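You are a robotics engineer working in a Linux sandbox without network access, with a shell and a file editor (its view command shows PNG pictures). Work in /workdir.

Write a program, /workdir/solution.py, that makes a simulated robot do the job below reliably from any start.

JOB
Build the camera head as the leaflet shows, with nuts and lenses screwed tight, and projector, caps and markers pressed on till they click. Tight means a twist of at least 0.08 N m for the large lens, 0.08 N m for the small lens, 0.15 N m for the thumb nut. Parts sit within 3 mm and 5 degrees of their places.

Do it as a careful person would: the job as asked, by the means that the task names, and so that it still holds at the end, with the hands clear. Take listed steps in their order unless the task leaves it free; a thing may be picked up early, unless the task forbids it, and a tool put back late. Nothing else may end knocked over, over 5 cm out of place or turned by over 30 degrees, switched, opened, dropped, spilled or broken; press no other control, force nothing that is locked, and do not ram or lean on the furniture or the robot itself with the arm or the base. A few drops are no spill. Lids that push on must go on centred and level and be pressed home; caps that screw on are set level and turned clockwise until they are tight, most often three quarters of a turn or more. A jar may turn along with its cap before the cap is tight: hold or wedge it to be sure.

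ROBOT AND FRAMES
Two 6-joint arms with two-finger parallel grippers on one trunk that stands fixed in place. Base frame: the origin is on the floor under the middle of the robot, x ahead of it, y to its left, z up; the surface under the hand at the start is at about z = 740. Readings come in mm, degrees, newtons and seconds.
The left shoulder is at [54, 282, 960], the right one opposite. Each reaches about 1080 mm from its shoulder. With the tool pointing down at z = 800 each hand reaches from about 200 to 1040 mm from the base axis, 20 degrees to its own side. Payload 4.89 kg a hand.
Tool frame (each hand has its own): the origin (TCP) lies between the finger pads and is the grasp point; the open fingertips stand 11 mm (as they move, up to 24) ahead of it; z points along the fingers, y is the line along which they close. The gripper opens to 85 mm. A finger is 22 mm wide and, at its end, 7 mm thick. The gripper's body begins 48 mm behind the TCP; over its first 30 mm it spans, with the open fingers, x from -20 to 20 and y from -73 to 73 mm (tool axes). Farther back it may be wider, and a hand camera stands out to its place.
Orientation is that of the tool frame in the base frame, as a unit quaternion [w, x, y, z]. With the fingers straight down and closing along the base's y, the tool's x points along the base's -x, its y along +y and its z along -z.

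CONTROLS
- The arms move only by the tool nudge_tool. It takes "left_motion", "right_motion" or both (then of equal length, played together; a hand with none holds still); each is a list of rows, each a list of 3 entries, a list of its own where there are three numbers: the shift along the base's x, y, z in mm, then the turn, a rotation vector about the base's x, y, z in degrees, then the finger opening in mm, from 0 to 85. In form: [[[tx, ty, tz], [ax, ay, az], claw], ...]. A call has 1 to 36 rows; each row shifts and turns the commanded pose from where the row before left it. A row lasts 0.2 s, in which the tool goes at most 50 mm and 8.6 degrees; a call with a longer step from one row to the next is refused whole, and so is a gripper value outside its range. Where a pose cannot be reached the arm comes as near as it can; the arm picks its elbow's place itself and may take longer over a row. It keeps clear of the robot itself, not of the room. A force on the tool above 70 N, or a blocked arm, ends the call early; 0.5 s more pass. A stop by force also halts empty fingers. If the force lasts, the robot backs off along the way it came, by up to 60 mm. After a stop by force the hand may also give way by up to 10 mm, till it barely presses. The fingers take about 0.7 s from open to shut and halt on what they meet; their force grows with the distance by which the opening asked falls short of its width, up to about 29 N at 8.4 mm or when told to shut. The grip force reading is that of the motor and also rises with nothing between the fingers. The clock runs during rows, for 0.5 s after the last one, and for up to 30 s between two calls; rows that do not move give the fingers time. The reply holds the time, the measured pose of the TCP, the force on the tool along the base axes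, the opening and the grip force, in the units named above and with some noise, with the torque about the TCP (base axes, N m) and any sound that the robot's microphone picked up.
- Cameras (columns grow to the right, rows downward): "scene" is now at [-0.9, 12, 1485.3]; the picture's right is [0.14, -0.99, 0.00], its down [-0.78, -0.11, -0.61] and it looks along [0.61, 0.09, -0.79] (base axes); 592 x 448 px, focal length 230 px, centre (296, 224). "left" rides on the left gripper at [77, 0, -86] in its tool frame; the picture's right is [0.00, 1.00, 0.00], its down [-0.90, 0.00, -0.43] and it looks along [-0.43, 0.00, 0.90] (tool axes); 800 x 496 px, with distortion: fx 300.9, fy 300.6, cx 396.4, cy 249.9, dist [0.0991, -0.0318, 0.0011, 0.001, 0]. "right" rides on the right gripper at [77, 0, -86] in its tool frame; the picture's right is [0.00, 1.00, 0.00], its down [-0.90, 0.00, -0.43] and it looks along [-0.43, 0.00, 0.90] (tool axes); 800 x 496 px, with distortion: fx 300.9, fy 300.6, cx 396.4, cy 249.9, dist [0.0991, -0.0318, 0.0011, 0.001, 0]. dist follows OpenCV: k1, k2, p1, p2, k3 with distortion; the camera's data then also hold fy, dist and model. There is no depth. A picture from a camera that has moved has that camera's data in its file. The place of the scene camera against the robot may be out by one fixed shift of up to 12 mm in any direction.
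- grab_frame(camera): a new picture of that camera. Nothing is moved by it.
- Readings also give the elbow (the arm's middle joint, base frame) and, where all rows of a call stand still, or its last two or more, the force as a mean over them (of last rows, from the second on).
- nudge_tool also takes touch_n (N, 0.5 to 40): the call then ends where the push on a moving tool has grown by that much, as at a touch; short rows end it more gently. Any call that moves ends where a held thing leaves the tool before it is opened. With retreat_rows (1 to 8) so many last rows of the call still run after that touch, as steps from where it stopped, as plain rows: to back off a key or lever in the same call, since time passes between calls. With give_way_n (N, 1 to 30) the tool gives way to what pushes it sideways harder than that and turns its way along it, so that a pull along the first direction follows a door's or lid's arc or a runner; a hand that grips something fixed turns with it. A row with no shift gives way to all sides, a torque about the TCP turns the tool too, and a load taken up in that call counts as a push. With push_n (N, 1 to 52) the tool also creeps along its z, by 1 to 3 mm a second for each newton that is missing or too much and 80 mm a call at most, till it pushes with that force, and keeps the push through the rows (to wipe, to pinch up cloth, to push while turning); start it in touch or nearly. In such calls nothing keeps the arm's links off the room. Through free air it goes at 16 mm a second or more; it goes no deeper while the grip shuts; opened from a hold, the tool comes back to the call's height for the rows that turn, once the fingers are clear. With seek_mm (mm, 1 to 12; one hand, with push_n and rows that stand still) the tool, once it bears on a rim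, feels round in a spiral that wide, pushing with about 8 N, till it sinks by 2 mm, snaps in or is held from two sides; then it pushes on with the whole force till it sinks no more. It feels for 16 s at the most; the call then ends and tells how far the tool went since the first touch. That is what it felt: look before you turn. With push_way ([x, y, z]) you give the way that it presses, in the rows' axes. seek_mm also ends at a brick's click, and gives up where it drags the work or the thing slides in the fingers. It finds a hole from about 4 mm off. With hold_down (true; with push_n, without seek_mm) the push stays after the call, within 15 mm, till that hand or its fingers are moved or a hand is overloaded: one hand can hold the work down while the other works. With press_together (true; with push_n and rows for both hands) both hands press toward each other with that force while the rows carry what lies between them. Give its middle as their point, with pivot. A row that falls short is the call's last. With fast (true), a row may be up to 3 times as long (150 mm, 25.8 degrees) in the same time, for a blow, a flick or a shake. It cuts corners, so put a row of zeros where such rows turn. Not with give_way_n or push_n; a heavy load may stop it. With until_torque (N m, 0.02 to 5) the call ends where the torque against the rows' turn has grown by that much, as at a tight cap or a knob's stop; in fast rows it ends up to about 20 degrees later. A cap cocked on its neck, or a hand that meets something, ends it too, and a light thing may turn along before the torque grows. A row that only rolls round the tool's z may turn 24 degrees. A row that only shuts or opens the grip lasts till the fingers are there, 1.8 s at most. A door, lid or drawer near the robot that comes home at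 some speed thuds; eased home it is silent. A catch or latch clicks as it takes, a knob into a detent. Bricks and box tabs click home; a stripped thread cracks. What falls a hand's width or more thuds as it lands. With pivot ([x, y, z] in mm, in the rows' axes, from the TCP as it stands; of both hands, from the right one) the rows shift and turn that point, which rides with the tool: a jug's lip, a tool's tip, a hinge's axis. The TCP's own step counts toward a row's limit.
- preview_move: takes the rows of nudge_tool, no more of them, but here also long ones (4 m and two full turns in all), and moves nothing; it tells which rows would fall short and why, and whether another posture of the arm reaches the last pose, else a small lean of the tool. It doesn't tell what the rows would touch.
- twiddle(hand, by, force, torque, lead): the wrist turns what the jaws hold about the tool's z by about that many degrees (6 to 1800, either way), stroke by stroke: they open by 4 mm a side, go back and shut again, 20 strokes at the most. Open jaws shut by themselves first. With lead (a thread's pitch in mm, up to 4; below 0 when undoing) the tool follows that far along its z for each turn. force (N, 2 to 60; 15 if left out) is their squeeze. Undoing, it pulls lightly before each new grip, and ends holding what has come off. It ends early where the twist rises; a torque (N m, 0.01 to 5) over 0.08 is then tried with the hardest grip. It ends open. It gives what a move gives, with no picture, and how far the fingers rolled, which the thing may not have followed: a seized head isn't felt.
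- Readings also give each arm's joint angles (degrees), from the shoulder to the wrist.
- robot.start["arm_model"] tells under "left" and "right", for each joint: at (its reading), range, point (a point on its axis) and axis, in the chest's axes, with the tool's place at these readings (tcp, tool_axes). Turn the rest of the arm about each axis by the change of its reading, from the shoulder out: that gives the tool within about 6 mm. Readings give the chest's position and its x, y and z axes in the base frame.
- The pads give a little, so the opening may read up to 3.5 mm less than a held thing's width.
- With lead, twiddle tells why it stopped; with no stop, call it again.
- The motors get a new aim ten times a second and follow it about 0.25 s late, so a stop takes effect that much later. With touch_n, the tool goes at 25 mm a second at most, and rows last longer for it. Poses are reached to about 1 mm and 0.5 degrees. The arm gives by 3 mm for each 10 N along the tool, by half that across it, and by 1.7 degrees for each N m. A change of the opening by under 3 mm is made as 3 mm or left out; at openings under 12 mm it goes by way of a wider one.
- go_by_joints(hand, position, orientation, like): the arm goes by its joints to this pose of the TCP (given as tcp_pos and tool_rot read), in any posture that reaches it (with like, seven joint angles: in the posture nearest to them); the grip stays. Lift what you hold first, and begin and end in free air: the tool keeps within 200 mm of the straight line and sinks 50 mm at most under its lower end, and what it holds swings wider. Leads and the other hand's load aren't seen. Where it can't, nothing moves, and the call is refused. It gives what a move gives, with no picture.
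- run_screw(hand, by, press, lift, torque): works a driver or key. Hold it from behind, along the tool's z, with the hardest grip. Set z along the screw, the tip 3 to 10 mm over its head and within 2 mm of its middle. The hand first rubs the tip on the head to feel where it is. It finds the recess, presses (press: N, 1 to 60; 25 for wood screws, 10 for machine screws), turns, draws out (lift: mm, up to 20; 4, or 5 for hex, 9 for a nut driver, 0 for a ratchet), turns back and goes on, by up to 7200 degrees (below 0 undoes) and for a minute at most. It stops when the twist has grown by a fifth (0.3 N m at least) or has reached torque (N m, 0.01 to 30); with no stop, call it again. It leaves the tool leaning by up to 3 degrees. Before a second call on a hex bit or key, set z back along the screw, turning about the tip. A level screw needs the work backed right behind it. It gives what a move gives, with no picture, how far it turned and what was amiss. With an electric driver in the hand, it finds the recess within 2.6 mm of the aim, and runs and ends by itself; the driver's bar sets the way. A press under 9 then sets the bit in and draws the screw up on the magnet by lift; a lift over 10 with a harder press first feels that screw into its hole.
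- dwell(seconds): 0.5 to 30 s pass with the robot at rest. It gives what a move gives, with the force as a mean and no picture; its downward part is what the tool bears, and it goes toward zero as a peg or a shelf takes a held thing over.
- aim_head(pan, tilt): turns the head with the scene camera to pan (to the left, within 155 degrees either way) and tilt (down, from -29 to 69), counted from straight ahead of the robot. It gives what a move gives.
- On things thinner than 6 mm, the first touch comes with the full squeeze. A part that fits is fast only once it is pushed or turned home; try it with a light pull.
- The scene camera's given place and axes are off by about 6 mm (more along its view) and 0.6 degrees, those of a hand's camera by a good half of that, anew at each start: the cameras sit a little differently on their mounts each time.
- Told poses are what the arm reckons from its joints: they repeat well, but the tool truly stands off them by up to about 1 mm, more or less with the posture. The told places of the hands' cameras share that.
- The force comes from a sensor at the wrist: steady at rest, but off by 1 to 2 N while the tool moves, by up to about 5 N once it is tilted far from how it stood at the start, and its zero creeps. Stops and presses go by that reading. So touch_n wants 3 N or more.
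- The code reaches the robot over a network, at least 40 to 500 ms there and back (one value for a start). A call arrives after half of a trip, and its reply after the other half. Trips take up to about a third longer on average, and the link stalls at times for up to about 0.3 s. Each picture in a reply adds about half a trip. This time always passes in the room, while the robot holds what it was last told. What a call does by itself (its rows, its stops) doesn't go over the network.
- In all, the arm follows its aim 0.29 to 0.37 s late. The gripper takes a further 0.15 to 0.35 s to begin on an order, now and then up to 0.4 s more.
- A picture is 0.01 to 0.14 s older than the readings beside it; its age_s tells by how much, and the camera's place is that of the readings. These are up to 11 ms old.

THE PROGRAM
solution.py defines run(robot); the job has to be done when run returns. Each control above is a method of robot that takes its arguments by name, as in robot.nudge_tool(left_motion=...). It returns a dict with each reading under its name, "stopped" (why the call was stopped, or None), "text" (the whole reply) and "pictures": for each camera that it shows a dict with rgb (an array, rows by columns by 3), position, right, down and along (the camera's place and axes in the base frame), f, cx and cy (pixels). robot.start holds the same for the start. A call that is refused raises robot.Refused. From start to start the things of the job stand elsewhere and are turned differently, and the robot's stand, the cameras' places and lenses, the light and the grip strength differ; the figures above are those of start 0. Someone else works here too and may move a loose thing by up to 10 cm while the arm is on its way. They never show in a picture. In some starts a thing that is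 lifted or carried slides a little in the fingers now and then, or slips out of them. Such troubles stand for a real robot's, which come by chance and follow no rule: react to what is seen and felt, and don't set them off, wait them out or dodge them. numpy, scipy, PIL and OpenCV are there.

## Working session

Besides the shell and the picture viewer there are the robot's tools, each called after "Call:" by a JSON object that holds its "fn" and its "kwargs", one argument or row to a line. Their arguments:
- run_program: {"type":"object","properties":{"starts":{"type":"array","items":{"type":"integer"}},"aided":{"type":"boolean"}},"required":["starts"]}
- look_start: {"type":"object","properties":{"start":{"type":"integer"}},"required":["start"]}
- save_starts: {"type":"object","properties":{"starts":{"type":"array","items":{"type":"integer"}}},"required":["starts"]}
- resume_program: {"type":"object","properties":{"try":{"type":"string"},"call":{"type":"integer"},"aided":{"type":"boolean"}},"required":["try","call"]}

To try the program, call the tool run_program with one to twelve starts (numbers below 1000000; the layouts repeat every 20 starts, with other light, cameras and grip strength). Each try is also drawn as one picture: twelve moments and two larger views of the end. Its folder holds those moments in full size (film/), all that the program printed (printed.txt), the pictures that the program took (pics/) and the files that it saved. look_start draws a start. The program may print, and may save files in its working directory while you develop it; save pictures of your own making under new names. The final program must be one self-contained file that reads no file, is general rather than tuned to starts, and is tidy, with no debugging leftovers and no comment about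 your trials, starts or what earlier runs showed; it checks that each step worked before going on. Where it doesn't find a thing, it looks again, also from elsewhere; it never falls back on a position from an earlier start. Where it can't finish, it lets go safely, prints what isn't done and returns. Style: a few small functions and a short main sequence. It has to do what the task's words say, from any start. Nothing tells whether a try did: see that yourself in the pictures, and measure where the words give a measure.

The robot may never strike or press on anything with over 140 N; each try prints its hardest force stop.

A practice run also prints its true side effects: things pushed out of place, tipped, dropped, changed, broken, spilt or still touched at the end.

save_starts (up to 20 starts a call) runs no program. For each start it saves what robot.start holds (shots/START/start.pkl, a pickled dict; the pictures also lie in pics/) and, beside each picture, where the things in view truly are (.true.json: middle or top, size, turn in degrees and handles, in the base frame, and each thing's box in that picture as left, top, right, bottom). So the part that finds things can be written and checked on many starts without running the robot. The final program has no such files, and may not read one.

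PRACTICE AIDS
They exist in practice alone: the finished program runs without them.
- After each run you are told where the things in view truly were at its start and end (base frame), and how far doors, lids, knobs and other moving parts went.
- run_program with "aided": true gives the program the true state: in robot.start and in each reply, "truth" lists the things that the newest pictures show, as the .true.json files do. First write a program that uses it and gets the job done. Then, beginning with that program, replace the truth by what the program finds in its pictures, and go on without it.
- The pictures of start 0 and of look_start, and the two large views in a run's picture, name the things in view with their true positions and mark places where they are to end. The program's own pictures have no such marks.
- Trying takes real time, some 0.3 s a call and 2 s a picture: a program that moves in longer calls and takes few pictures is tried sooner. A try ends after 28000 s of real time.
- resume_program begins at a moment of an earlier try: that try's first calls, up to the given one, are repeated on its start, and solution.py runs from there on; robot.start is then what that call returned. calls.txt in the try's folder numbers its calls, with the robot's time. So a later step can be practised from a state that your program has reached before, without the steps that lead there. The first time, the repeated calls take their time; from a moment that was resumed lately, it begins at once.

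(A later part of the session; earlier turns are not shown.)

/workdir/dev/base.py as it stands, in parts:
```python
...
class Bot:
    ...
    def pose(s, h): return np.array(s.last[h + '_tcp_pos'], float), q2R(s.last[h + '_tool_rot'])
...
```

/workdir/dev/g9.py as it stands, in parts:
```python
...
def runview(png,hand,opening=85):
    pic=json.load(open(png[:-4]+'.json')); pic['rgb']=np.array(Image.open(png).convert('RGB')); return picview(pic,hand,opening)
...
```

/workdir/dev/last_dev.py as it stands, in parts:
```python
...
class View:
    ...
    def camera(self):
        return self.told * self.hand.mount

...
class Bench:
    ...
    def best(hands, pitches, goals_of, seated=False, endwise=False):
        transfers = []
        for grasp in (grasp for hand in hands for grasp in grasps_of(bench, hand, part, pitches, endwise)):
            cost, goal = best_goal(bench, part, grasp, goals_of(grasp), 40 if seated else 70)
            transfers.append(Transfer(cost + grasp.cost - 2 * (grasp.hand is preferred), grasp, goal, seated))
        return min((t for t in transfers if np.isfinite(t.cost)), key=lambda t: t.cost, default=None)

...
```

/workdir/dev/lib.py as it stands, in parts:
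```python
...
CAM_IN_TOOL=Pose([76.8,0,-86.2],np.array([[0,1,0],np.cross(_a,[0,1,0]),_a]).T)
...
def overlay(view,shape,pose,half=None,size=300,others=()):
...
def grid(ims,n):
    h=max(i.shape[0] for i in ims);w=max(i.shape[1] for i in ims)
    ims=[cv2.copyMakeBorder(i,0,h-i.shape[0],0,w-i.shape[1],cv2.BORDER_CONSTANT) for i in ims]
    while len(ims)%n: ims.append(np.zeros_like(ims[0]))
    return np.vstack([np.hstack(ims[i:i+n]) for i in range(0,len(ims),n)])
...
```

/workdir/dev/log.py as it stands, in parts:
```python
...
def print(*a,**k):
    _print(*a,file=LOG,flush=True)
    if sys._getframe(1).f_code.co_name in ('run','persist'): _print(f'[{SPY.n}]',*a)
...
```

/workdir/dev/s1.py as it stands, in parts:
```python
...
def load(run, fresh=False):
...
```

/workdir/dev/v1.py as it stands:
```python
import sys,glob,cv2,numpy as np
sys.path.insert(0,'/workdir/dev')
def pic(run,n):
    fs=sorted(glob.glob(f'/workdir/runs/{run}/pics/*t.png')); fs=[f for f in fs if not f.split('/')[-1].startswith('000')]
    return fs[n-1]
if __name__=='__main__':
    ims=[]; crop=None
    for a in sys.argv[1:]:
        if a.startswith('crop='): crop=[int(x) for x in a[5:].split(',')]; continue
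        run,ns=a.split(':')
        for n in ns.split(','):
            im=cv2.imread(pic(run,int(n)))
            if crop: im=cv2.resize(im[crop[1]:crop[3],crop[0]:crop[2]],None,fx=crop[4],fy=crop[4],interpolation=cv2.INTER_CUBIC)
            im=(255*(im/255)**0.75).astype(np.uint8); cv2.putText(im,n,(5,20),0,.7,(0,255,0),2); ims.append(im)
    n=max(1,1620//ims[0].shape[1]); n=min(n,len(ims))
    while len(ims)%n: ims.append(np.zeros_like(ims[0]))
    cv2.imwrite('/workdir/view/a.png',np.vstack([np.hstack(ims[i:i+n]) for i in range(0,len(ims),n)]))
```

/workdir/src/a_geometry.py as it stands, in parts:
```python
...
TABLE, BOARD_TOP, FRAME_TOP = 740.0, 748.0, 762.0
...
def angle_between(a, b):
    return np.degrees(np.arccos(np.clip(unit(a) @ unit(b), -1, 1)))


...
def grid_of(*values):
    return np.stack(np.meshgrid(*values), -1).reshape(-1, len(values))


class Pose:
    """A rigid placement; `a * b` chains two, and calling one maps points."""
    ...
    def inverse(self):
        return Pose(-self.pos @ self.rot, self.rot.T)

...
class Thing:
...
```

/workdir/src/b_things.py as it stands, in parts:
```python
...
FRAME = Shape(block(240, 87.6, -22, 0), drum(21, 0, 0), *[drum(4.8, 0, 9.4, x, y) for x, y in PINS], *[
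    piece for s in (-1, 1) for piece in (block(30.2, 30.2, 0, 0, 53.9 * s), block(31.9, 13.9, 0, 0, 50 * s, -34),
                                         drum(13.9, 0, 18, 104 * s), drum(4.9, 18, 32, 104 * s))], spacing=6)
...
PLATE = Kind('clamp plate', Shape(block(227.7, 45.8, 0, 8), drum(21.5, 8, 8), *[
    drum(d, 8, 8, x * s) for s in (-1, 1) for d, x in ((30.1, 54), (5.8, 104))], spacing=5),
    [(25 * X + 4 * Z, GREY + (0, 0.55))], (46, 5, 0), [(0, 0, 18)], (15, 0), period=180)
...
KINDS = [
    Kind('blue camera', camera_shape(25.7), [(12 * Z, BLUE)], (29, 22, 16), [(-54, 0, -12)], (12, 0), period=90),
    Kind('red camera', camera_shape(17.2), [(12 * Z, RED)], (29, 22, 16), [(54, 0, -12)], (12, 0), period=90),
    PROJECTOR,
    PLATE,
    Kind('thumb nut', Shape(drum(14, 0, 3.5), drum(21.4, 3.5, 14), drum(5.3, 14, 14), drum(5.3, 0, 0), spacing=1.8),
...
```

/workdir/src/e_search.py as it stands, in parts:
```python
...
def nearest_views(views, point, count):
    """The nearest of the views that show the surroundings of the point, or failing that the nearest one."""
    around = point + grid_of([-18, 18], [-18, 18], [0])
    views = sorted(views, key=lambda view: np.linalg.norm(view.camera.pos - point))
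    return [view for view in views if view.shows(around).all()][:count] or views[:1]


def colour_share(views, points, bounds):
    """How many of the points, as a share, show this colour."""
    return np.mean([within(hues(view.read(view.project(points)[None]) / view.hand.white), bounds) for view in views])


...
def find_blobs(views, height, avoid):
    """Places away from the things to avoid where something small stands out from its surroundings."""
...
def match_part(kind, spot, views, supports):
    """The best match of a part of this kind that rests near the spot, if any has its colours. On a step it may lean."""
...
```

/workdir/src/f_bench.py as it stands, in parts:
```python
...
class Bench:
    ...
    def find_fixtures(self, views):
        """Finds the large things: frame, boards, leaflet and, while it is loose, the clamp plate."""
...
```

View /workdir/view/a.png

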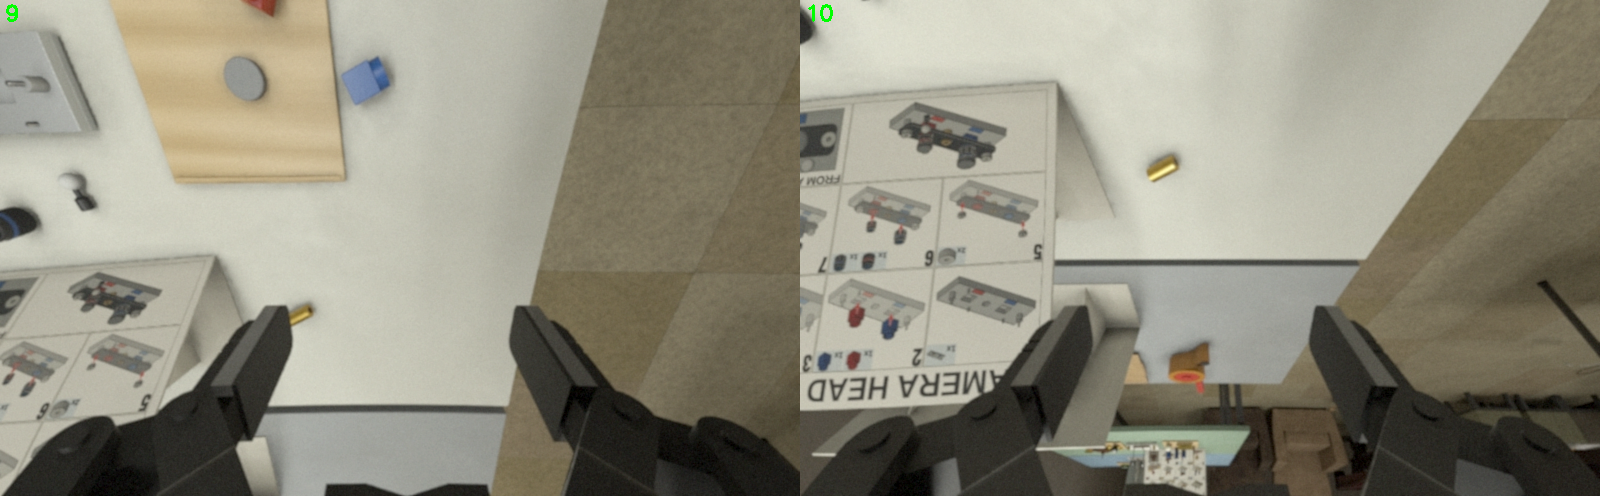

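```bash
cd /workdir && for s in 23 26 38; do echo "#### $s"; awk '/^== clamp/{p=1} /^== thumb/{p=0} p' runs/022_start$s/log.txt | grep -v "inspect pic\|^     [a-z]" | cut -c1-260; done; echo; for s in 12 14 21 28 30 31 35 37; do echo "#### $s"; awk '/^== clamp/{p=1} /^== thumb/{p=0} p' runs/022_start$s/log.txt | grep "lowered\|seek\|match_seated" | cut -c1-250; done
```

```text
#### 23
== clamp plate [ 0.  0. 18.] call 133 t 334 cpu 134
  inspected right [ 800.3 -153.1  761. ] tilt 0 TRUE d[-1.3  0.1  0. ] tilt 0
  take call 138 pitch 20 open 62 cost 0.6 grip [-2.4 -0.  17.1]
    take pic48 q0.54 e88 d[-0.2 -0.1  0.1] a0.1 TRUE d[-1.1  0.2 -0. ] tilt 0
    grip pic49 q0.59 best0.61 d[-0.1  0.2  0. ] a0.2 w45.9 TRUE d[ 1.  -0.5  0.7] tilt 0
    match_frame pic49 q0.63 e93 d[ 0.6 -1.   0. ] a0.1 TRUE d[-1.2  0.1 -0. ] tilt 0
    grip pic50 q0.56 best0.57 d[0.1 0.1 0. ] a0.2 w45.9 TRUE d[ 0.5  0.1 -0.3] tilt 0
    match_frame pic50 q0.67 e77 d[-0.1  0.   0.1] a0.1 TRUE d[-1.1  0.1 -0.1] tilt 0
      [151] nudge {'touch_n': 3.5} z 811.5 F [-0.5, 0.0, -0.6] Tz 0.02 w 45.9 stopped in row 11 (right hand): touch
    lowered to 14.0 off [-0.7  0.1] at [746.1 181.9 780. ]
      [152] nudge {'push_n': 10, 'seek_mm': 4, 'push_way': [0, 0, -1]} z 805.5 F [0.4, -0.4, 0.9] Tz -0.03 w 45.9 the right tool went since the first touch: [-1.0, -0.2, -5.9] | stopped in row 2 (right hand): sank
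the clamp plate does not go into its place; looking again
      [156] nudge {'touch_n': 4} z 784.5 F [0.7, -0.3, 0.5] Tz -0.06 w 45.9 stopped in row 10 (right hand): touch
    match_frame pic64 q0.69 e241 d[0.3 1.8 0.4] a1.8 TRUE d[-0.3 -0.8 -0.4] tilt 0
    match_frame pic64 q0.69 e243 d[-0.8  0.9  0.4] a0.0 TRUE d[-0.3 -0.8 -0.4] tilt 0
  survey call 187 t 436 frame [745.3 182.8 762. ] tilt 0.0 missing []
== clamp plate [ 0.  0. 18.] call 187 t 436 cpu 213
  inspected left [625.9  46.8 743.6] tilt 0 TRUE d[-0.9 -0.8  0.4] tilt 0
  take call 191 pitch 0 open 62 cost 0.3 grip [ 0.   0.  23.5]
    take pic67 q0.63 e115 d[ 0.1 -0.2  0.2] a0.1 TRUE d[-1.  -0.6  0.2] tilt 0
    grip pic68 q0.62 best0.64 d[-0.4  0.7 -0.4] a0.1 w45.9 TRUE d[-0.3 -1.1  0.4] tilt 0
    match_frame pic68 q0.66 e72 d[ 0.  -0.2  0.1] a0.0 TRUE d[-0.4 -0.6 -0.1] tilt 0
    grip pic69 q0.68 best0.68 d[ 0.   0.  -0.2] a0.1 w45.9 TRUE d[-0.4  0.  -0.1] tilt 1
    match_frame pic69 q0.75 e85 d[0.1 0.2 0.4] a0.0 TRUE d[-0.5 -0.9 -0.4] tilt 0
    grip pic70 q0.52 best0.53 d[-0.1 -0.  -0.1] a0.1 w45.9 TRUE d[-0.5 -1.2 -0.1] tilt 0
    match_frame pic70 q0.73 e69 d[0.  0.  0.4] a0.0 TRUE d[-0.5 -0.9 -0.4] tilt 0
      [205] nudge {'touch_n': 3.5} z 803.4 F [0.1, 0.4, 0.6] Tz 0.0 w 45.9 stopped in row 31 (left hand): touch
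    lowered to 0.2 off [0.2 0.1] at [745.5 182.9 780. ]
    match_seated pic72 q0.56 e86 d[-0.2  0.3 -0.1] a0.2 TRUE d[-0.2 -1.2  0.1] tilt 0
#### 26
== clamp plate [ 0.  0. 18.] call 134 t 290 cpu 135
  inspected right [ 900.7 -266.   760.6] tilt 0 TRUE d[-0.7  0.   0.4] tilt 0
  take call 138 pitch 0 open 62 cost 0.6 grip [ 0.   0.  21.5]
    take pic48 q0.59 e111 d[0.1 0.1 0. ] a0.1 TRUE d[-0.7 -0.   0.4] tilt 0
    grip pic49 q0.66 best0.66 d[0.5 0.1 0.1] a0.3 w46.0 TRUE d[ 0.2 -0.1  0.6] tilt 0
    match_frame pic49 q0.59 e72 d[ 0.  -0.1  0. ] a0.0 TRUE d[-0.3  0.3 -0. ] tilt 0
    grip pic50 q0.51 best0.51 d[-0.   0.   0.1] a0.0 w46.0 TRUE d[ 0.1 -0.   0.6] tilt 0
    match_frame pic50 q0.61 e74 d[0.  0.2 0.4] a0.0 TRUE d[-0.3  0.1 -0.4] tilt 0
    grip pic51 q0.48 best0.49 d[ 0.2  0.  -0.1] a0.1 w46.0 TRUE d[-0.3  0.4  0.6] tilt 0
    match_frame pic51 q0.61 e65 d[0.  0.1 0.4] a0.0 TRUE d[-0.3  0.  -0.4] tilt 0
      [152] nudge {'touch_n': 3.5} z 812.5 F [0.2, -0.2, -1.2] Tz 0.01 w 46.0 stopped in row 16 (right hand): touch
    lowered to 10.8 off [ 0.6 -0.2] at [725.3  49.  780. ]
      [153] nudge {'push_n': 10, 'seek_mm': 4, 'push_way': [0, 0, -1]} z 812.1 F [1.2, 0.3, -2.0] Tz 0.0 w 46.0 the right tool went since the first touch: [-2.4, -1.4, -0.2] | stopped in row 2 (right hand): sank
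the clamp plate does not go into its place; looking again
      [156] nudge {'touch_n': 8} z 818.1 F [-0.1, -0.1, -0.1] Tz 0.0 w 35.5 stopped in row 4 (right hand): the held thing left the tool
    match_frame pic65 q0.70 e238 d[-1.7 -0.5  0.1] a0.2 TRUE d[ 0.7 -0.5 -0.1] tilt 0
    match_frame pic65 q0.70 e238 d[-2.  -0.4  0.1] a0.2 TRUE d[ 0.7 -0.5 -0.1] tilt 0
  survey call 186 t 368 frame [723.3  48.5 762. ] tilt 0.0 missing []
== clamp plate [ 0.  0. 18.] call 186 t 368 cpu 210
  inspected right [726.4 -37.8 743.8] tilt 0 TRUE d[-0.4 -0.2  0.2] tilt 0
  take call 191 pitch 0 open 53 cost 5.8 grip [ 0.   0.  23.5]
    take pic68 q0.63 e119 d[-0.  -0.1  0.1] a0.1 TRUE d[-0.4 -0.1  0.1] tilt 0
    grip pic69 q0.67 best0.68 d[0.3 0.2 0.1] a0.2 w46.0 TRUE d[-0.6  0.   0.6] tilt 0
    match_frame pic69 q0.53 e63 d[ 1.3 -0.2  0. ] a0.2 TRUE d[-0.6 -0.4 -0. ] tilt 0
    grip pic70 q0.65 best0.65 d[-0.   0.   0.1] a0.0 w46.0 TRUE d[-0.1  0.3  0.5] tilt 0
    match_frame pic70 q0.65 e86 d[-0.   0.3  0.3] a0.1 TRUE d[-0.6 -0.6 -0.3] tilt 0
    grip pic71 q0.51 best0.51 d[-0.1  0.  -0. ] a0.0 w46.0 TRUE d[-0.3 -0.2  0.5] tilt 0
    match_frame pic71 q0.65 e71 d[-0.   0.1  0.3] a0.1 TRUE d[-0.6 -0.7 -0.3] tilt 0
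      [205] nudge {'touch_n': 3.5} z 803.3 F [0.6, 0.5, 0.9] Tz 0.02 w 46.0 stopped in row 31 (right hand): touch
    lowered to -0.4 off [-0.1 -0.5] at [724.6  48.7 780. ]
    match_seated pic73 q0.57 e88 d[ 0.2 -0.2 -0.2] a0.3 TRUE d[-0.7 -0.5  0.2] tilt 0
#### 38
== clamp plate [ 0.  0. 18.] call 159 t 333 cpu 120
  inspected right [ 857.5 -356.2  760.9] tilt 0 TRUE d[1.5 0.2 0.1] tilt 0
  take call 164 pitch 20 open 62 cost 0.6 grip [-2.4 -0.  17.1]
    take pic53 q0.51 e81 d[-0.   0.1  0.2] a0.1 TRUE d[ 1.5  0.2 -0.1] tilt 0
    grip pic54 q0.66 best0.69 d[ 0.8 -0.1 -0.2] a0.2 w45.9 TRUE d[ 0.7 -0.6  0.2] tilt 0
    match_frame pic54 q0.61 e92 d[-0.9  1.2  0.1] a0.2 TRUE d[ 1.   0.5 -0.1] tilt 0
    grip pic55 q0.69 best0.69 d[ 0.1 -0.  -0.1] a0.1 w45.9 TRUE d[ 0.4 -0.6  0.1] tilt 0
    match_frame pic55 q0.71 e109 d[-0.   0.   0.2] a0.0 TRUE d[ 1.   0.5 -0.2] tilt 0
    grip pic56 q0.49 best0.50 d[ 0.1 -0.  -0. ] a0.2 w45.9 TRUE d[ 0.6 -1.1 -0.3] tilt 0
    match_frame pic56 q0.73 e93 d[ 0.1 -0.   0.1] a0.0 TRUE d[ 1.   0.5 -0.1] tilt 0
      [179] nudge {'touch_n': 3.5} z 811.1 F [-0.5, 1.0, -1.6] Tz -0.05 w 45.9 stopped in row 11 (right hand): touch
    lowered to 14.3 off [0.3 0.1] at [826.    3.5 780. ]
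      [180] nudge {'push_n': 10, 'seek_mm': 4, 'push_way': [0, 0, -1]} z 803.2 F [-1.0, 1.1, 0.6] Tz -0.05 w 45.9 the right tool went since the first touch: [1.8, 3.5, -1.6] | stopped in row 2 (right hand): sank
the clamp plate does not go into its place; looking again
      [184] nudge {'touch_n': 4} z 764.1 F [-0.5, 1.2, 0.4] Tz -0.02 w 45.9 stopped in row 15 (right hand): touch
    match_frame pic70 q0.63 e238 d[-1.4 -0.5  1. ] a1.0 TRUE d[ 1.4  0.5 -1. ] tilt 0
    match_frame pic70 q0.63 e231 d[1.5 0.9 1. ] a2.0 TRUE d[ 1.5  0.6 -1. ] tilt 0
  survey call 215 t 430 frame [827.5   4.4 762. ] tilt 0.0 missing ['tracking marker']
== clamp plate [ 0.  0. 18.] call 215 t 430 cpu 198
  inspected left [725.2  -2.2 751.5] tilt 4 TRUE d[0.8 1.2 0.5] tilt 4
  take call 219 pitch 20 open 62 cost 0.7 grip [-2.5 -0.  18.1]
    take pic73 q0.53 e84 d[-0.5  0.1  0.2] a0.2 TRUE d[1.3 1.1 0.4] tilt 4
    grip pic74 q0.40 best0.72 d[ 0.6 -0.9  4.6] a1.6 w45.9 TRUE d[-0.9  0.3 -1.2] tilt 2
    match_frame pic74 q0.54 e70 d[1.  0.3 0.2] a0.1 TRUE d[ 0.5  0.3 -0.2] tilt 0
    grip pic75 q0.54 best0.54 d[-0.1 -0.   0. ] a0.1 w45.9 TRUE d[-1.   1.  -0.6] tilt 0
    match_frame pic75 q0.63 e64 d[-0.  -0.   0.1] a0.0 TRUE d[ 0.5  0.3 -0.1] tilt 0
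      [231] nudge {'touch_n': 3.5} z 817.0 F [0.4, 0.2, -2.4] Tz -0.01 w 45.9 stopped in row 11 (left hand): touch
    lowered to 14.8 off [ 0.7 -0. ] at [828.5   4.7 780. ]
      [232] nudge {'push_n': 10, 'seek_mm': 4, 'push_way': [0, 0, -1]} z 803.1 F [0.3, 0.9, 0.9] Tz 0.07 w 45.9 the left tool went since the first touch: [2.3, 1.0, -0.1] | stopped in row 2 (left hand): sank
    match_seated pic77 q0.56 e84 d[0.9 0.  0.5] a0.6 TRUE d[ 0.6  1.3 -0.5] tilt 0

#### 12
    lowered to 0.5 off [-0.3 -0.4] at [626.9 -40.9 780. ]
    match_seated pic57 q0.62 e97 d[-0.2 -0.4 -0.1] a0.1 TRUE d[0.2 0.3 0.1] tilt 0
#### 14
    lowered to 0.2 off [ 0.4 -0.2] at [769.6  80.5 780. ]
    match_seated pic57 q0.41 e62 d[-0.  -1.2 -0.8] a0.5 TRUE d[ 0.4 -0.4  0.8] tilt 0
#### 21
    lowered to -0.4 off [0.5 0.3] at [730.4  39.  780. ]
    match_seated pic73 q0.60 e92 d[ 0.1  0.  -0. ] a0.2 TRUE d[0.5 1.  0. ] tilt 0
#### 28
    lowered to 0.5 off [0.2 0.9] at [573.7   8.2 780. ]
    match_seated pic53 q0.62 e93 d[ 0.   0.5 -0.1] a0.2 TRUE d[-0.7  0.3  0.1] tilt 0
#### 30
#### 31
    lowered to 13.4 off [-0.2 -0.5] at [782.  133.1 780. ]
      [155] nudge {'push_n': 10, 'seek_mm': 4, 'push_way': [0, 0, -1]} z 801.5 F [0.4, -0.8, 2.0] Tz -0.01 w 46.0 the right tool went since the first touch: [-0.8, 0.5, -10.8] | stopped in row 2 (right hand): sank
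    match_seated pic53 q0.59 e94 d[0.1 0.5 0.2] a0.4 TRUE d[-1.1  1.4 -0.2] tilt 0
#### 35
    lowered to 13.2 off [ 0.2 -0.4] at [671.1  32.  780. ]
      [198] nudge {'push_n': 10, 'seek_mm': 4, 'push_way': [0, 0, -1]} z 796.2 F [0.1, 0.6, 1.2] Tz 0.08 w 46.1 the right tool went since the first touch: [1.6, -1.1, -0.2] | stopped in row 2 (right hand): sank
    match_seated pic61 q0.65 e106 d[ 1.  -0.3  0.2] a0.3 TRUE d[ 0.9 -0.8 -0.2] tilt 0
#### 37
    lowered to 14.8 off [ 0.  -0.3] at [828.7  83.1 780. ]
      [158] nudge {'push_n': 10, 'seek_mm': 4, 'push_way': [0, 0, -1]} z 797.4 F [-0.7, 0.3, 0.6] Tz -0.04 w 46.1 the right tool went since the first touch: [-0.9, 0.3, -14.7] | stopped in row 2 (right hand): sank
    match_seated pic53 q0.53 e82 d[ 0.2 -1.2 -0.7] a0.2 TRUE d[0.1 2.  0.7] tilt 0
```

```bash
cd /workdir && awk '/^== large lens \[/{p=1} /^== small lens \[/{p=0} p' runs/022_start21/log.txt | grep -v "inspect pic\|^     [a-z]\|twidd" | cut -c1-230; echo; grep -h "grip pic" runs/022_start*/log.txt | awk '{q=substr($3,2); b=substr($4,5); print q,b}' | sort -n | awk '{n++; if($1<0.3) c++} END{print n,c}';  for s in runs/022_start*; do awk -v s=$s '/^==/{k=$2" "$3" "$4} /grip pic/{q=substr($3,2); if(q+0<0.27) print substr(s,15),k,$0}' $s/log.txt | cut -c1-170; done
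```

```text
== large lens [-54.   0.  25.] call 262 t 877 cpu 217
    match q0.56 e81
  inspected left [743.3 213.1 768.1] tilt 0 TRUE d[-1.3 -0.1 -0.1] tilt 0
  take call 266 pitch 0 open 50 cost 0.0 grip [ 0.  0. 38.]
    take pic86 q0.51 e70 d[ 0.1  0.1 -0.1] a0.1 TRUE d[-1.3 -0.2 -0.1] tilt 0
    grip pic87 q0.21 best0.29 d[1.7 0.1 0. ] a0.0 w33.2 TRUE d[-0.4 -1.2 -4.3] tilt 0
    match_frame pic87 q0.45 e53 d[ 0.9  0.7 -0.1] a0.2 TRUE d[-1.5  0.3  0.1] tilt 0
    grip pic88 q0.13 best0.21 d[0. 0. 0.] a0.0 w33.2 TRUE d[-0.7 -1.  -4.9] tilt 0
    match_frame pic88 q0.47 e55 d[-0.2  0.1 -0.1] a0.0 TRUE d[-1.3  0.2  0.1] tilt 0
      [279] nudge {'touch_n': 3.5} z 832.8 F [-0.2, 0.3, 0.9] Tz 0.01 w 33.2 stopped in row 5 (left hand): touch
    lowered to 7.9 off [-0.9  0.2] at [678.1  49.  787. ]
      [280] nudge {'push_n': 10, 'seek_mm': 4, 'push_way': [0, 0, -1]} z 832.9 F [0.2, -0.2, 1.6] Tz 0.01 w 33.2 the left tool went since the first touch: [-2.6, -0.3, 0.1] | stopped in row 2 (left hand): sank
the large lens does not go into its place; looking again
      [281] nudge {'touch_n': 6} z 833.3 F [0.2, 0.1, -0.3] Tz 0.01 w 33.2 stopped in row 3 (left hand): touch
    grip pic89 q0.25 best0.40 d[-2.7  0.4  5.6] a0.1 w33.2 TRUE d[-1.6  0.1  1.2] tilt 0
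      [287] nudge {'touch_n': 3.5} z 782.5 F [0.5, 0.5, 1.8] Tz 0.01 w 33.2 stopped in row 11 (left hand): touch
    lowered to -1.0 off [-0.2  0. ] at [675. -50. 740.]
    match_frame pic103 q0.48 e92 d[ 1.  -1.8 -0.5] a0.6 TRUE d[-1.  -0.2  0.5] tilt 0
    match_frame pic103 q0.48 e91 d[-1.2 -0.6 -0.5] a0.2 TRUE d[-1.1 -0.2  0.5] tilt 0
    match_seated pic107 q0.04 e-3 d[ 0.6  0.2 -0.4] a1.1 TRUE d[ -4.4 -98.5 -48.1] tilt 0
  survey call 329 t 995 frame [730.   39.2 762. ] tilt 0.0 missing []
== large lens [-54.   0.  25.] call 329 t 995 cpu 271
    match q0.52 e75
  inspected right [673.1 -50.2 760.2] tilt 0 TRUE d[-0.1  0.2 -0.2] tilt 0
  take call 333 pitch 0 open 50 cost 0.0 grip [ 0.  0. 38.]
    take pic110 q0.48 e64 d[-0.  -0.1 -0. ] a0.1 TRUE d[-0.1  0.3 -0.2] tilt 0
    grip pic111 q0.30 best0.35 d[-0.  -0.6  0.1] a0.5 w33.2 TRUE d[ 0.2 -0.7 -0. ] tilt 0
    match_frame pic111 q0.54 e87 d[-1.1  0.1 -0. ] a0.1 TRUE d[ 0.  -0.3  0. ] tilt 0
    grip pic112 q0.30 best0.34 d[-0.   0.   0.1] a0.1 w33.2 TRUE d[ 0.1 -1.   0.1] tilt 1
    match_frame pic112 q0.59 e96 d[-0.2 -0.1 -0.1] a0.0 TRUE d[ 0.2 -0.2  0.1] tilt 0
      [346] nudge {'touch_n': 3.5} z 828.8 F [-0.5, 0.7, -2.6] Tz 0.02 w 33.2 stopped in row 8 (right hand): touch
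    lowered to 3.6 off [0.1 0.1] at [675.6  48.2 787. ]
      [353] nudge {'push_n': 10} z 827.6 F [-3.5, -1.2, 11.7] Tz 0.01 w 33.6 
      [354] nudge {'push_n': 10, 'until_torque': 0.11199999999999999} z 827.7 F [-0.7, -0.1, 0.8] Tz 0.0 w 33.6 stopped in row 4 (right hand): the torque grew by the amount asked

321 63
12 dot projector [     grip pic44 q0.19 best0.31 d[-3.1 -0.9  1.5] a1.4 w19.5 TRUE d[-1.9  1.8  1.1] tilt 0
12 tracking marker [-80.     grip pic95 q0.14 best0.20 d[0. 0. 0.] a0.0 w18.8 TRUE d[ 0.6 -0.7  0.1] tilt 1
12 tracking marker [     grip pic127 q0.25 best0.30 d[-0.2 -0.4  0. ] a0.0 w18.8 TRUE d[0.1 0.3 0.4] tilt 1
14 large lens [-54.     grip pic71 q0.24 best0.31 d[ 0.4 -0.4  0.1] a0.4 w34.1 TRUE d[ 1.2  1.2 -0.1] tilt 1
14 large lens [-54.     grip pic72 q0.23 best0.28 d[-0.  -0.1  0.1] a0.0 w34.1 TRUE d[0.8 0.9 0.5] tilt 1
14 small lens [54.     grip pic76 q0.21 best0.26 d[0.3 0.  0. ] a0.2 w27.9 TRUE d[ 1.   0.1 -0.3] tilt 1
14 small lens [54.     grip pic77 q0.19 best0.19 d[ 0. -0.  0.] a0.1 w27.9 TRUE d[ 0.6 -0.2 -0.6] tilt 0
14 tracking marker [-80.     grip pic91 q0.20 best0.34 d[ 1.4 -0.1  0. ] a0.0 w18.7 TRUE d[-1.9  0.6 -0.4] tilt 1
14 tracking marker [26.     grip pic100 q0.15 best0.22 d[0. 0. 0.] a0.0 w18.7 TRUE d[ 0.4 -0.3 -1.1] tilt 1
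14 tracking marker [     grip pic109 q0.14 best0.29 d[-4.8 -0.   6.9] a1.2 w18.7 TRUE d[ 1.  -0.9  7.5] tilt 2
14 tracking marker [     grip pic114 q0.24 best0.26 d[-0.4 -0.1 -0. ] a0.0 w18.7 TRUE d[ 0.9  0.3 -0.1] tilt 0
21 red camera [     grip pic53 q0.19 best0.53 d[-1.   0.5  5.2] a0.4 w28.8 TRUE d[-2.4  0.1  0.9] tilt 1
21 red camera [     grip pic54 q0.21 best0.40 d[-0. -0.  4.] a0.9 w28.8 TRUE d[-2.5  0.   1.3] tilt 1
21 large lens [-54.     grip pic87 q0.21 best0.29 d[1.7 0.1 0. ] a0.0 w33.2 TRUE d[-0.4 -1.2 -4.3] tilt 0
21 large lens [-54.     grip pic88 q0.13 best0.21 d[0. 0. 0.] a0.0 w33.2 TRUE d[-0.7 -1.  -4.9] tilt 0
21 large lens [-54.     grip pic89 q0.25 best0.40 d[-2.7  0.4  5.6] a0.1 w33.2 TRUE d[-1.6  0.1  1.2] tilt 0
21 large lens cap     grip pic122 q0.26 best0.27 d[ 0. -0. -0.] a0.2 w37.9 TRUE d[0.1 0.7 0.1] tilt 0
21 small lens cap     grip pic126 q0.24 best0.30 d[-1.2  0.7 -0. ] a0.1 w31.6 TRUE d[-2.6  0.2  1.4] tilt 2
21 small lens cap     grip pic127 q0.23 best0.25 d[-0.   0.1 -0. ] a0.1 w31.6 TRUE d[-2.9 -0.2  1.2] tilt 2
21 tracking marker [     grip pic170 q0.12 best0.25 d[-3.2  0.3  4.1] a1.8 w18.8 TRUE d[ 0.4 -0.7  4.9] tilt 1
21 tracking marker [     grip pic175 q0.22 best0.23 d[-0.2 -0.   0. ] a0.4 w18.8 TRUE d[-0.6 -0.3  0.3] tilt 0
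23 small lens cap     grip pic123 q0.26 best0.34 d[0.5 0.1 0. ] a0.1 w32.1 TRUE d[-1.5 -1.3  0.8] tilt 0
23 tracking marker [-80.     grip pic127 q0.17 best0.21 d[-1.   0.2 -0. ] a0.2 w18.9 TRUE d[-0.5 -0.1  0.4] tilt 2
23 tracking marker [26.     grip pic136 q0.21 best0.26 d[-2.4  0.6 -0. ] a0.2 w18.9 TRUE d[ 0.3 -1.2  0.4] tilt 1
26 small lens cap     grip pic123 q0.26 best0.35 d[-0.3  0.6  0. ] a0.5 w31.9 TRUE d[-0.2 -1.1  0.4] tilt 0
26 tracking marker [26.     grip pic141 q0.08 best0.12 d[0. 0. 0.] a0.0 w18.8 TRUE d[ 0.3 -0.6 -0.1] tilt 0
28 tracking marker [-80.     grip pic87 q0.15 best0.32 d[-1.9 -0.7 -1.3] a1.7 w18.8 TRUE d[-2.  -0.9  1. ] tilt 2
28 tracking marker [26.     grip pic96 q0.12 best0.20 d[0. 0. 0.] a0.0 w18.8 TRUE d[-0.  -0.3 -0.7] tilt 1
31 large lens cap     grip pic77 q0.17 best0.31 d[ 0.5  0.8 -2.4] a0.3 w38.0 TRUE d[ 1.3 -0.8 -0.5] tilt 0
31 large lens cap     grip pic82 q0.23 best0.28 d[ 0.2  0.1 -0.1] a0.6 w37.6 TRUE d[-0.1 -1.2  0.5] tilt 1
31 small lens cap     grip pic87 q0.21 best0.28 d[ 0.1  0.2 -0. ] a0.2 w31.6 TRUE d[-1.1 -1.1  0.6] tilt 0
31 tracking marker [-80.     grip pic91 q0.20 best0.21 d[-0.9  0.8 -0. ] a0.1 w18.9 TRUE d[-0.8 -0.3  0.5] tilt 0
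31 tracking marker [     grip pic109 q0.21 best0.36 d[-6.1  0.9  7.2] a4.5 w18.9 TRUE d[ 1.3 -0.9  9.5] tilt 2
31 tracking marker [     grip pic114 q0.22 best0.23 d[-0.1 -0.1  0. ] a0.0 w18.9 TRUE d[-0.8 -1.6 -0.3] tilt 1
38 tracking marker [26.     grip pic146 q0.24 best0.23 d[ 0.2 -0.   0. ] a0.0 w18.9 TRUE d[ 0.   0.2 -0.4] tilt 0
38 tracking marker [26.     grip pic151 q0.25 best0.26 d[-0.1  0.2 -0. ] a0.1 w18.9 TRUE d[-0.6 -0.1  2.3] tilt 0
38 tracking marker [     grip pic155 q0.26 best0.30 d[-0.3 -0.   0. ] a0.1 w18.9 TRUE d[ 0.7  0.5 -0.8] tilt 2
```

```bash
cd /workdir && for s in 12 37 38 23; do echo "#### $s"; grep -B1 -A1 "  survey call" runs/022_start$s/log.txt | grep -v "^--" | sed 's/match_frame \(pic[0-9]*\).*/\1/' | cut -c1-520; grep "looking again" runs/022_start$s/log.txt; done; grep -B3 -A3 "left the tool" runs/022_start38/log.txt runs/022_start21/log.txt | cut -c1-220
```

```text
#### 12
    pic22
  survey call 47 t 86 frame [627.  -40.8 762. ] tilt 0.0 missing ['tracking marker']
     clamp plate [ 810. -266.  760.] 0 | blue camera [600.  59. 760.] 0 | red camera [581. 164. 761.] 0 | large lens [669.  51. 760.] 0 | small lens [807. -37. 756.] 0 | large lens cap [912. 228. 746.] 0 | thumb nut [ 514. -288.  747.] 0 | small lens cap [670. 341. 750.] 20 | thumb nut [ 573. -310.  747.] 0 | dot projector [822.  78. 750.] 90 | tracking marker [ 593. -170.  748.] 85 | tracking marker [782. -92. 748.] 85
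    pic123
  survey call 462 t 1456 frame [627.9 -41.4 762. ] tilt 0.0 missing []
     tracking marker [ 700. -165.  756.] 85
no tracking marker was found; looking again
#### 37
    pic22
  survey call 47 t 92 frame [844.7  76.5 762. ] tilt 0.0 missing ['tracking marker']
     clamp plate [ 915. -203.  760.] 0 | blue camera [747. 200. 760.] 0 | large lens [643.  83. 761.] 0 | small lens [780. 370. 764.] 0 | large lens cap [735. 471. 751.] 14 | thumb nut [ 810. -254.  755.] 0 | thumb nut [726.  85. 747.] 0 | small lens cap [734. 391. 752.] 4 | red camera [906. 263. 768.] 0 | dot projector [947. 176. 749.] 90 | tracking marker [ 715. -155.  748.] 85 | tracking marker [682. -33. 748.] 85
    pic115
  survey call 437 t 1458 frame [830.9  84.7 762. ] tilt 0.0 missing ['tracking marker']
     
    pic129
  survey call 467 t 1511 frame [831.1  84.8 762. ] tilt 0.0 missing []
     tracking marker [ 738. -122.  752.] 101
no tracking marker was found; looking again
no tracking marker was found; looking again
#### 38
    pic22
  survey call 47 t 87 frame [863.2  -9.5 762. ] tilt 0.0 missing []
     clamp plate [ 858. -357.  760.] 0 | red camera [988. 307. 761.] 0 | large lens [1003.  367.  760.] 0 | blue camera [862. 330. 769.] 0 | small lens [698.  96. 756.] 0 | large lens cap [626. 159. 745.] 0 | small lens cap [764. 280. 753.] 0 | dot projector [719. 372. 750.] 90 | thumb nut [ 752. -312.  755.] 0 | thumb nut [ 708. -100.  748.] 0 | tracking marker [ 659. -440.  748.] 85 | tracking marker [ 568. -426.  748.] 85 | tracking marker [ 946. -258.  748.] 85
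    pic70
  survey call 215 t 430 frame [827.5   4.4 762. ] tilt 0.0 missing ['tracking marker']
     clamp plate [725.  -2. 753.] 4 | large lens [1003.  367.  760.] 0 | small lens [698.  96. 756.] 0 | large lens cap [626. 159. 745.] 0 | small lens cap [763. 281. 753.] 0 | thumb nut [ 752. -312.  755.] 0 | thumb nut [ 560. -416.  747.] 180 | tracking marker [ 658. -440.  748.] 85 | tracking marker [ 946. -258.  748.] 85
    pic96
  survey call 297 t 755 frame [828.3   4.1 762. ] tilt 0.0 missing []
     large lens [1003.  367.  760.] 0 | small lens [698.  95. 756.] 0 | large lens cap [626. 159. 745.] 0 | small lens cap [764. 280. 753.] 0 | thumb nut [ 707. -101.  747.] 0 | tracking marker [ 658. -440.  748.] 85 | tracking marker [ 568. -427.  748.] 85 | tracking marker [ 946. -258.  748.] 85
the clamp plate does not go into its place; looking again
the thumb nut is out of reach; looking again
#### 23
    pic22
  survey call 47 t 103 frame [745.3 182.9 762. ] tilt 0.0 missing []
     clamp plate [ 800. -152.  760.] 0 | red camera [681. 465. 768.] 0 | blue camera [743. 292. 769.] 0 | large lens [701.  66. 760.] 0 | large lens cap [650. 582. 745.] 0 | small lens [628. 307. 764.] 0 | small lens cap [807. 542. 745.] 0 | thumb nut [581. 106. 747.] 0 | thumb nut [756.  75. 747.] 0 | tracking marker [757.  12. 748.] 85 | dot projector [691. 329. 758.] 90 | tracking marker [ 567. -152.  748.] 85 | tracking marker [ 590. -208.  748.] 85
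    pic64
  survey call 187 t 436 frame [745.3 182.8 762. ] tilt 0.0 missing []
     clamp plate [626.  46. 744.] 0 | large lens cap [650. 582. 745.] 0 | thumb nut [581. 106. 747.] 0 | thumb nut [756.  75. 747.] 0 | small lens cap [807. 542. 745.] 0 | large lens [624. 306. 768.] 0 | tracking marker [757.  12. 748.] 85 | small lens [697.  72. 756.] 0 | tracking marker [ 567. -152.  748.] 85 | tracking marker [ 590. -208.  748.] 85
    match_seated pic103 q0.06 e-2 d[ 0.1  0.8 -1.7] a2.8 TRUE d[   6.2 -128.8  -46.8] tilt 0
  survey call 317 t 1045 frame [746.4 183.3 762. ] tilt 0.0 missing []
     small lens [628. 308. 764.] 0 | large lens cap [650. 582. 745.] 0 | small lens cap [808. 542. 745.] 0 | tracking marker [757.  12. 748.] 85 | tracking marker [ 567. -152.  748.] 85 | large lens [701.  75. 757.] 90 | tracking marker [ 590. -208.  748.] 85
the clamp plate does not go into its place; looking again
the fingers did not close on the large lens; looking again
runs/022_start38/log.txt-      [605] nudge {'push_n': 18} z 812.1 F [1.6, 1.8, 18.2] Tz -0.02 w 18.9 
runs/022_start38/log.txt-      [609] nudge {'touch_n': 4} z 831.1 F [-0.3, 0.5, 1.8] Tz -0.01 w 0.0 stopped in row 3 (left hand): touch
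runs/022_start38/log.txt-      [610] nudge {'push_n': 15} z 829.9 F [-0.9, 0.9, 13.1] Tz 0.01 w 0.0 heard: snap
runs/022_start38/log.txt:      [611] nudge {} z 844.6 F [-0.5, 0.4, 0.0] Tz 0.0 w 0.0 stopped in row 3 (left hand): the held thing left the tool
runs/022_start38/log.txt-all parts are mounted
runs/022_start38/log.txt-END calls 613 pics 160 t 1833 cpu 306
--
runs/022_start21/log.txt-  inspected right [ 599.8 -306.   748.5] tilt 85 TRUE d[ 0.2  1.  -0.5] tilt 85
runs/022_start21/log.txt-  take call 541 pitch 45 open 35 cost 3.3 grip [-19.9   0.   44. ]
runs/022_start21/log.txt-    take pic152 q0.44 e21 d[1.2 0.9 0. ] a0.2 TRUE d[-1.   0.  -0.5] tilt 85
runs/022_start21/log.txt:      [549] nudge {'touch_n': 8} z 806.6 F [-2.2, 0.1, -3.0] Tz 0.08 w 0.0 stopped in row 18 (right hand): the held thing left the tool
runs/022_start21/log.txt-the tracking marker slipped out of the fingers; looking again
runs/022_start21/log.txt-    match_frame pic166 q0.54 e84 d[-3.   2.  -0.6] a0.6 TRUE d[-1.  -0.   0.6] tilt 0
runs/022_start21/log.txt-    match_frame pic166 q0.55 e89 d[ 1.1  0.5 -0.6] a0.1 TRUE d[-1.  -0.   0.6] tilt 0
```

```bash
cd /workdir/dev && cat > s6.py <<'EOF'
"""replay of any survey: run:lastpic ; prints candidates near the layout's true places"""
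from s1 import *
import lib
def later(run,last):
    b,views,close=load(run)
    if last>22:
        R,Lh=b.hands; views=[runview(pic(run,last-13+i),R if i<5 else Lh) for i in range(14)]; close=[]
        for v in views: v.tool=v.told*CAM_IN_TOOL.inverse()
        f=f'/workdir/dev/cache/{run}_{last}.pkl'; P=lambda p:(p.pos,p.rot)
        if not os.path.exists(f):
            b.find_fixtures(views)
            pickle.dump(dict(frame=P(b.frame.pose),plate=[P(t.pose) for t in b.loose]),open(f,'wb'))
        d=pickle.load(open(f,'rb')); b.frame=Thing(FRAME,Pose(*d['frame'])); b.loose=[Thing(PLATE.shape,Pose(*p),PLATE) for p in d['plate']]
        for v in views: v.leaflet=b.leaflet
    return b,views,close
if __name__=='__main__':
  ims=[]
  for a in sys.argv[1:]:
    run,last,x,y=a.split(':'); b,views,close=later(run,int(last)); c=np.array([float(x),float(y),750]); V=views+close
    spots=find_blobs(views,TABLE+10,[b.frame,b.leaflet]+b.loose); spot=min(spots,key=lambda s:np.linalg.norm(s-c)); cl=nearest_views(V,spot,3)
    print(a,'spot',spot,[round(np.linalg.norm(v.camera.pos-spot)) for v in cl]); best=[]
    for k in KINDS:
        if k is PLATE: continue
        share=colour_share(cl,spot+grid_of(*[np.arange(-18,19,3)]*2,[0]),k.colours[0][1]); m=match_part(k,spot,cl,b.boards) if share>0.04 else None
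        if m: print(f'   {k.name} share {share:.2f} q{m.quality:.2f} e{m.evidence:.0f}',m.pose(k.shape.middle).round(),round(angle_between(m.pose.axis,Z))); best.append((m.evidence,k,m))
    _,k,m=max(best,key=lambda o:o[0]); ims+=[overlay(v,k.shape,m.pose,half=45,size=260) for v in (cl*3)[:3]]
  cv2.imwrite('../view/a.png',grid(ims,6))
EOF
python3 s6.py 022_start23:64:701:66 022_start23:64:628:307 022_start38:70:568:-426 022_start38:70:708:-100 022_start12:22:700:-165 022_start37:22:738:-122 022_start37:115:738:-122 022_start37:129:738:-122; grep marker ../layouts.txt | head -0; grep -A18 -e "--- 17$" ../layouts.txt | grep marker
```

```text
022_start23:64:701:66 spot [704.  76. 750.] [372, 377, 414]
   blue camera share 0.44 q0.32 e41 [702.  74. 760.] 0
   thumb nut share 0.72 q0.10 e0 [695.  81. 751.] 90
   large lens share 0.60 q0.16 e12 [709.  67. 757.] 90
   small lens share 0.60 q0.26 e22 [697.  72. 756.] 0
   large lens cap share 0.53 q0.15 e6 [694.  56. 759.] 90
   small lens cap share 0.53 q0.13 e3 [710.  83. 755.] 90
   tracking marker share 0.60 q0.15 e4 [708.  74. 748.] 85
022_start23:64:628:307 spot [626. 306. 750.] [381, 385, 437]
   blue camera share 0.17 q0.37 e50 [632. 306. 760.] 18
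   thumb nut share 0.80 q0.20 e11 [631. 304. 759.] 90
   large lens share 0.53 q0.30 e34 [624. 306. 768.] 0
   small lens share 0.53 q0.45 e49 [629. 307. 755.] 14
   large lens cap share 0.71 q0.23 e20 [631. 304. 745.] 180
   small lens cap share 0.71 q0.37 e34 [631. 307. 752.] 159
   tracking marker share 0.53 q0.25 e12 [618. 300. 746.] 85
022_start38:70:568:-426 spot [ 574. -432.  750.] [401, 434]
   thumb nut share 0.99 q0.32 e26 [ 560. -416.  747.] 180
   large lens share 0.29 q0.14 e8 [ 567. -430.  757.] 90
   small lens share 0.29 q0.14 e7 [ 571. -428.  754.] 90
   large lens cap share 0.86 q0.22 e15 [ 567. -424.  758.] 90
   small lens cap share 0.86 q0.12 e3 [ 566. -423.  756.] 90
   tracking marker share 0.29 q0.38 e22 [ 568. -426.  748.] 85
022_start38:70:708:-100 spot [ 728. -210.  750.] [380, 419, 466]
   thumb nut share 1.00 q0.24 e15 [ 730. -213.  749.] 69
   large lens cap share 0.88 q0.18 e11 [ 722. -223.  761.] 73
   small lens cap share 0.88 q0.18 e9 [ 726. -219.  755.] 75
022_start12:22:700:-165 spot [ 694. -162.  750.] [217, 238, 245]
   thumb nut share 0.89 q0.20 e12 [ 715. -162.  751.] 90
   large lens share 0.39 q0.14 e6 [ 700. -164.  757.] 90
   small lens share 0.39 q0.21 e15 [ 690. -164.  757.] 104
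   large lens cap share 0.82 q0.19 e13 [ 690. -162.  759.] 90
   small lens cap share 0.82 q0.22 e15 [ 690. -161.  757.] 71
   tracking marker share 0.39 q0.34 e18 [ 706. -167.  748.] 85
022_start37:22:738:-122 spot [ 744. -120.  750.] [409, 425, 432]
   thumb nut share 0.99 q0.26 e19 [ 725. -125.  748.] 160
   large lens share 0.32 q0.18 e15 [ 728. -141.  760.] 74
   small lens share 0.32 q0.20 e15 [ 748. -123.  755.] 108
   large lens cap share 0.92 q0.21 e13 [ 742. -141.  761.] 78
   small lens cap share 0.92 q0.22 e14 [ 745. -116.  756.] 90
   tracking marker share 0.32 q0.36 e21 [ 738. -122.  751.] 100
022_start37:115:738:-122 spot [ 746. -118.  750.] [409, 424, 433]
   thumb nut share 0.99 q0.38 e33 [ 727. -125.  747.] 161
   large lens share 0.28 q0.15 e9 [ 741. -117.  762.] 20
   small lens share 0.28 q0.23 e20 [ 748. -122.  755.] 116
   large lens cap share 0.83 q0.23 e17 [ 740. -114.  757.] 75
   small lens cap share 0.83 q0.21 e13 [ 745. -116.  755.] 90
   tracking marker share 0.28 q0.42 e26 [ 738. -122.  750.] 96
022_start37:129:738:-122 spot [ 748. -118.  750.] [402, 411, 429]
   thumb nut share 0.99 q0.18 e8 [ 750. -117.  751.] 90
   large lens share 0.28 q0.12 e3 [ 738. -122.  760.] 113
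   small lens share 0.28 q0.17 e10 [ 745. -119.  756.] 78
   large lens cap share 0.78 q0.18 e11 [ 741. -122.  758.] 90
   small lens cap share 0.78 q0.21 e12 [ 746. -117.  757.] 100
   tracking marker share 0.28 q0.30 e16 [ 738. -122.  752.] 101
  tracking marker    [681.0, -32.0, 748.0] [19.0, 19.0, 45.0] yaw -171.0 tilt 85 [737.0, 760.0]
  tracking marker    [715.0, -153.0, 748.0] [19.0, 19.0, 45.0] yaw 82.0 tilt 85 [737.0, 760.0]
  tracking marker    [738.0, -120.0, 752.0] [19.0, 19.0, 45.0] yaw 152.0 tilt 103 [736.0, 768.0]
```

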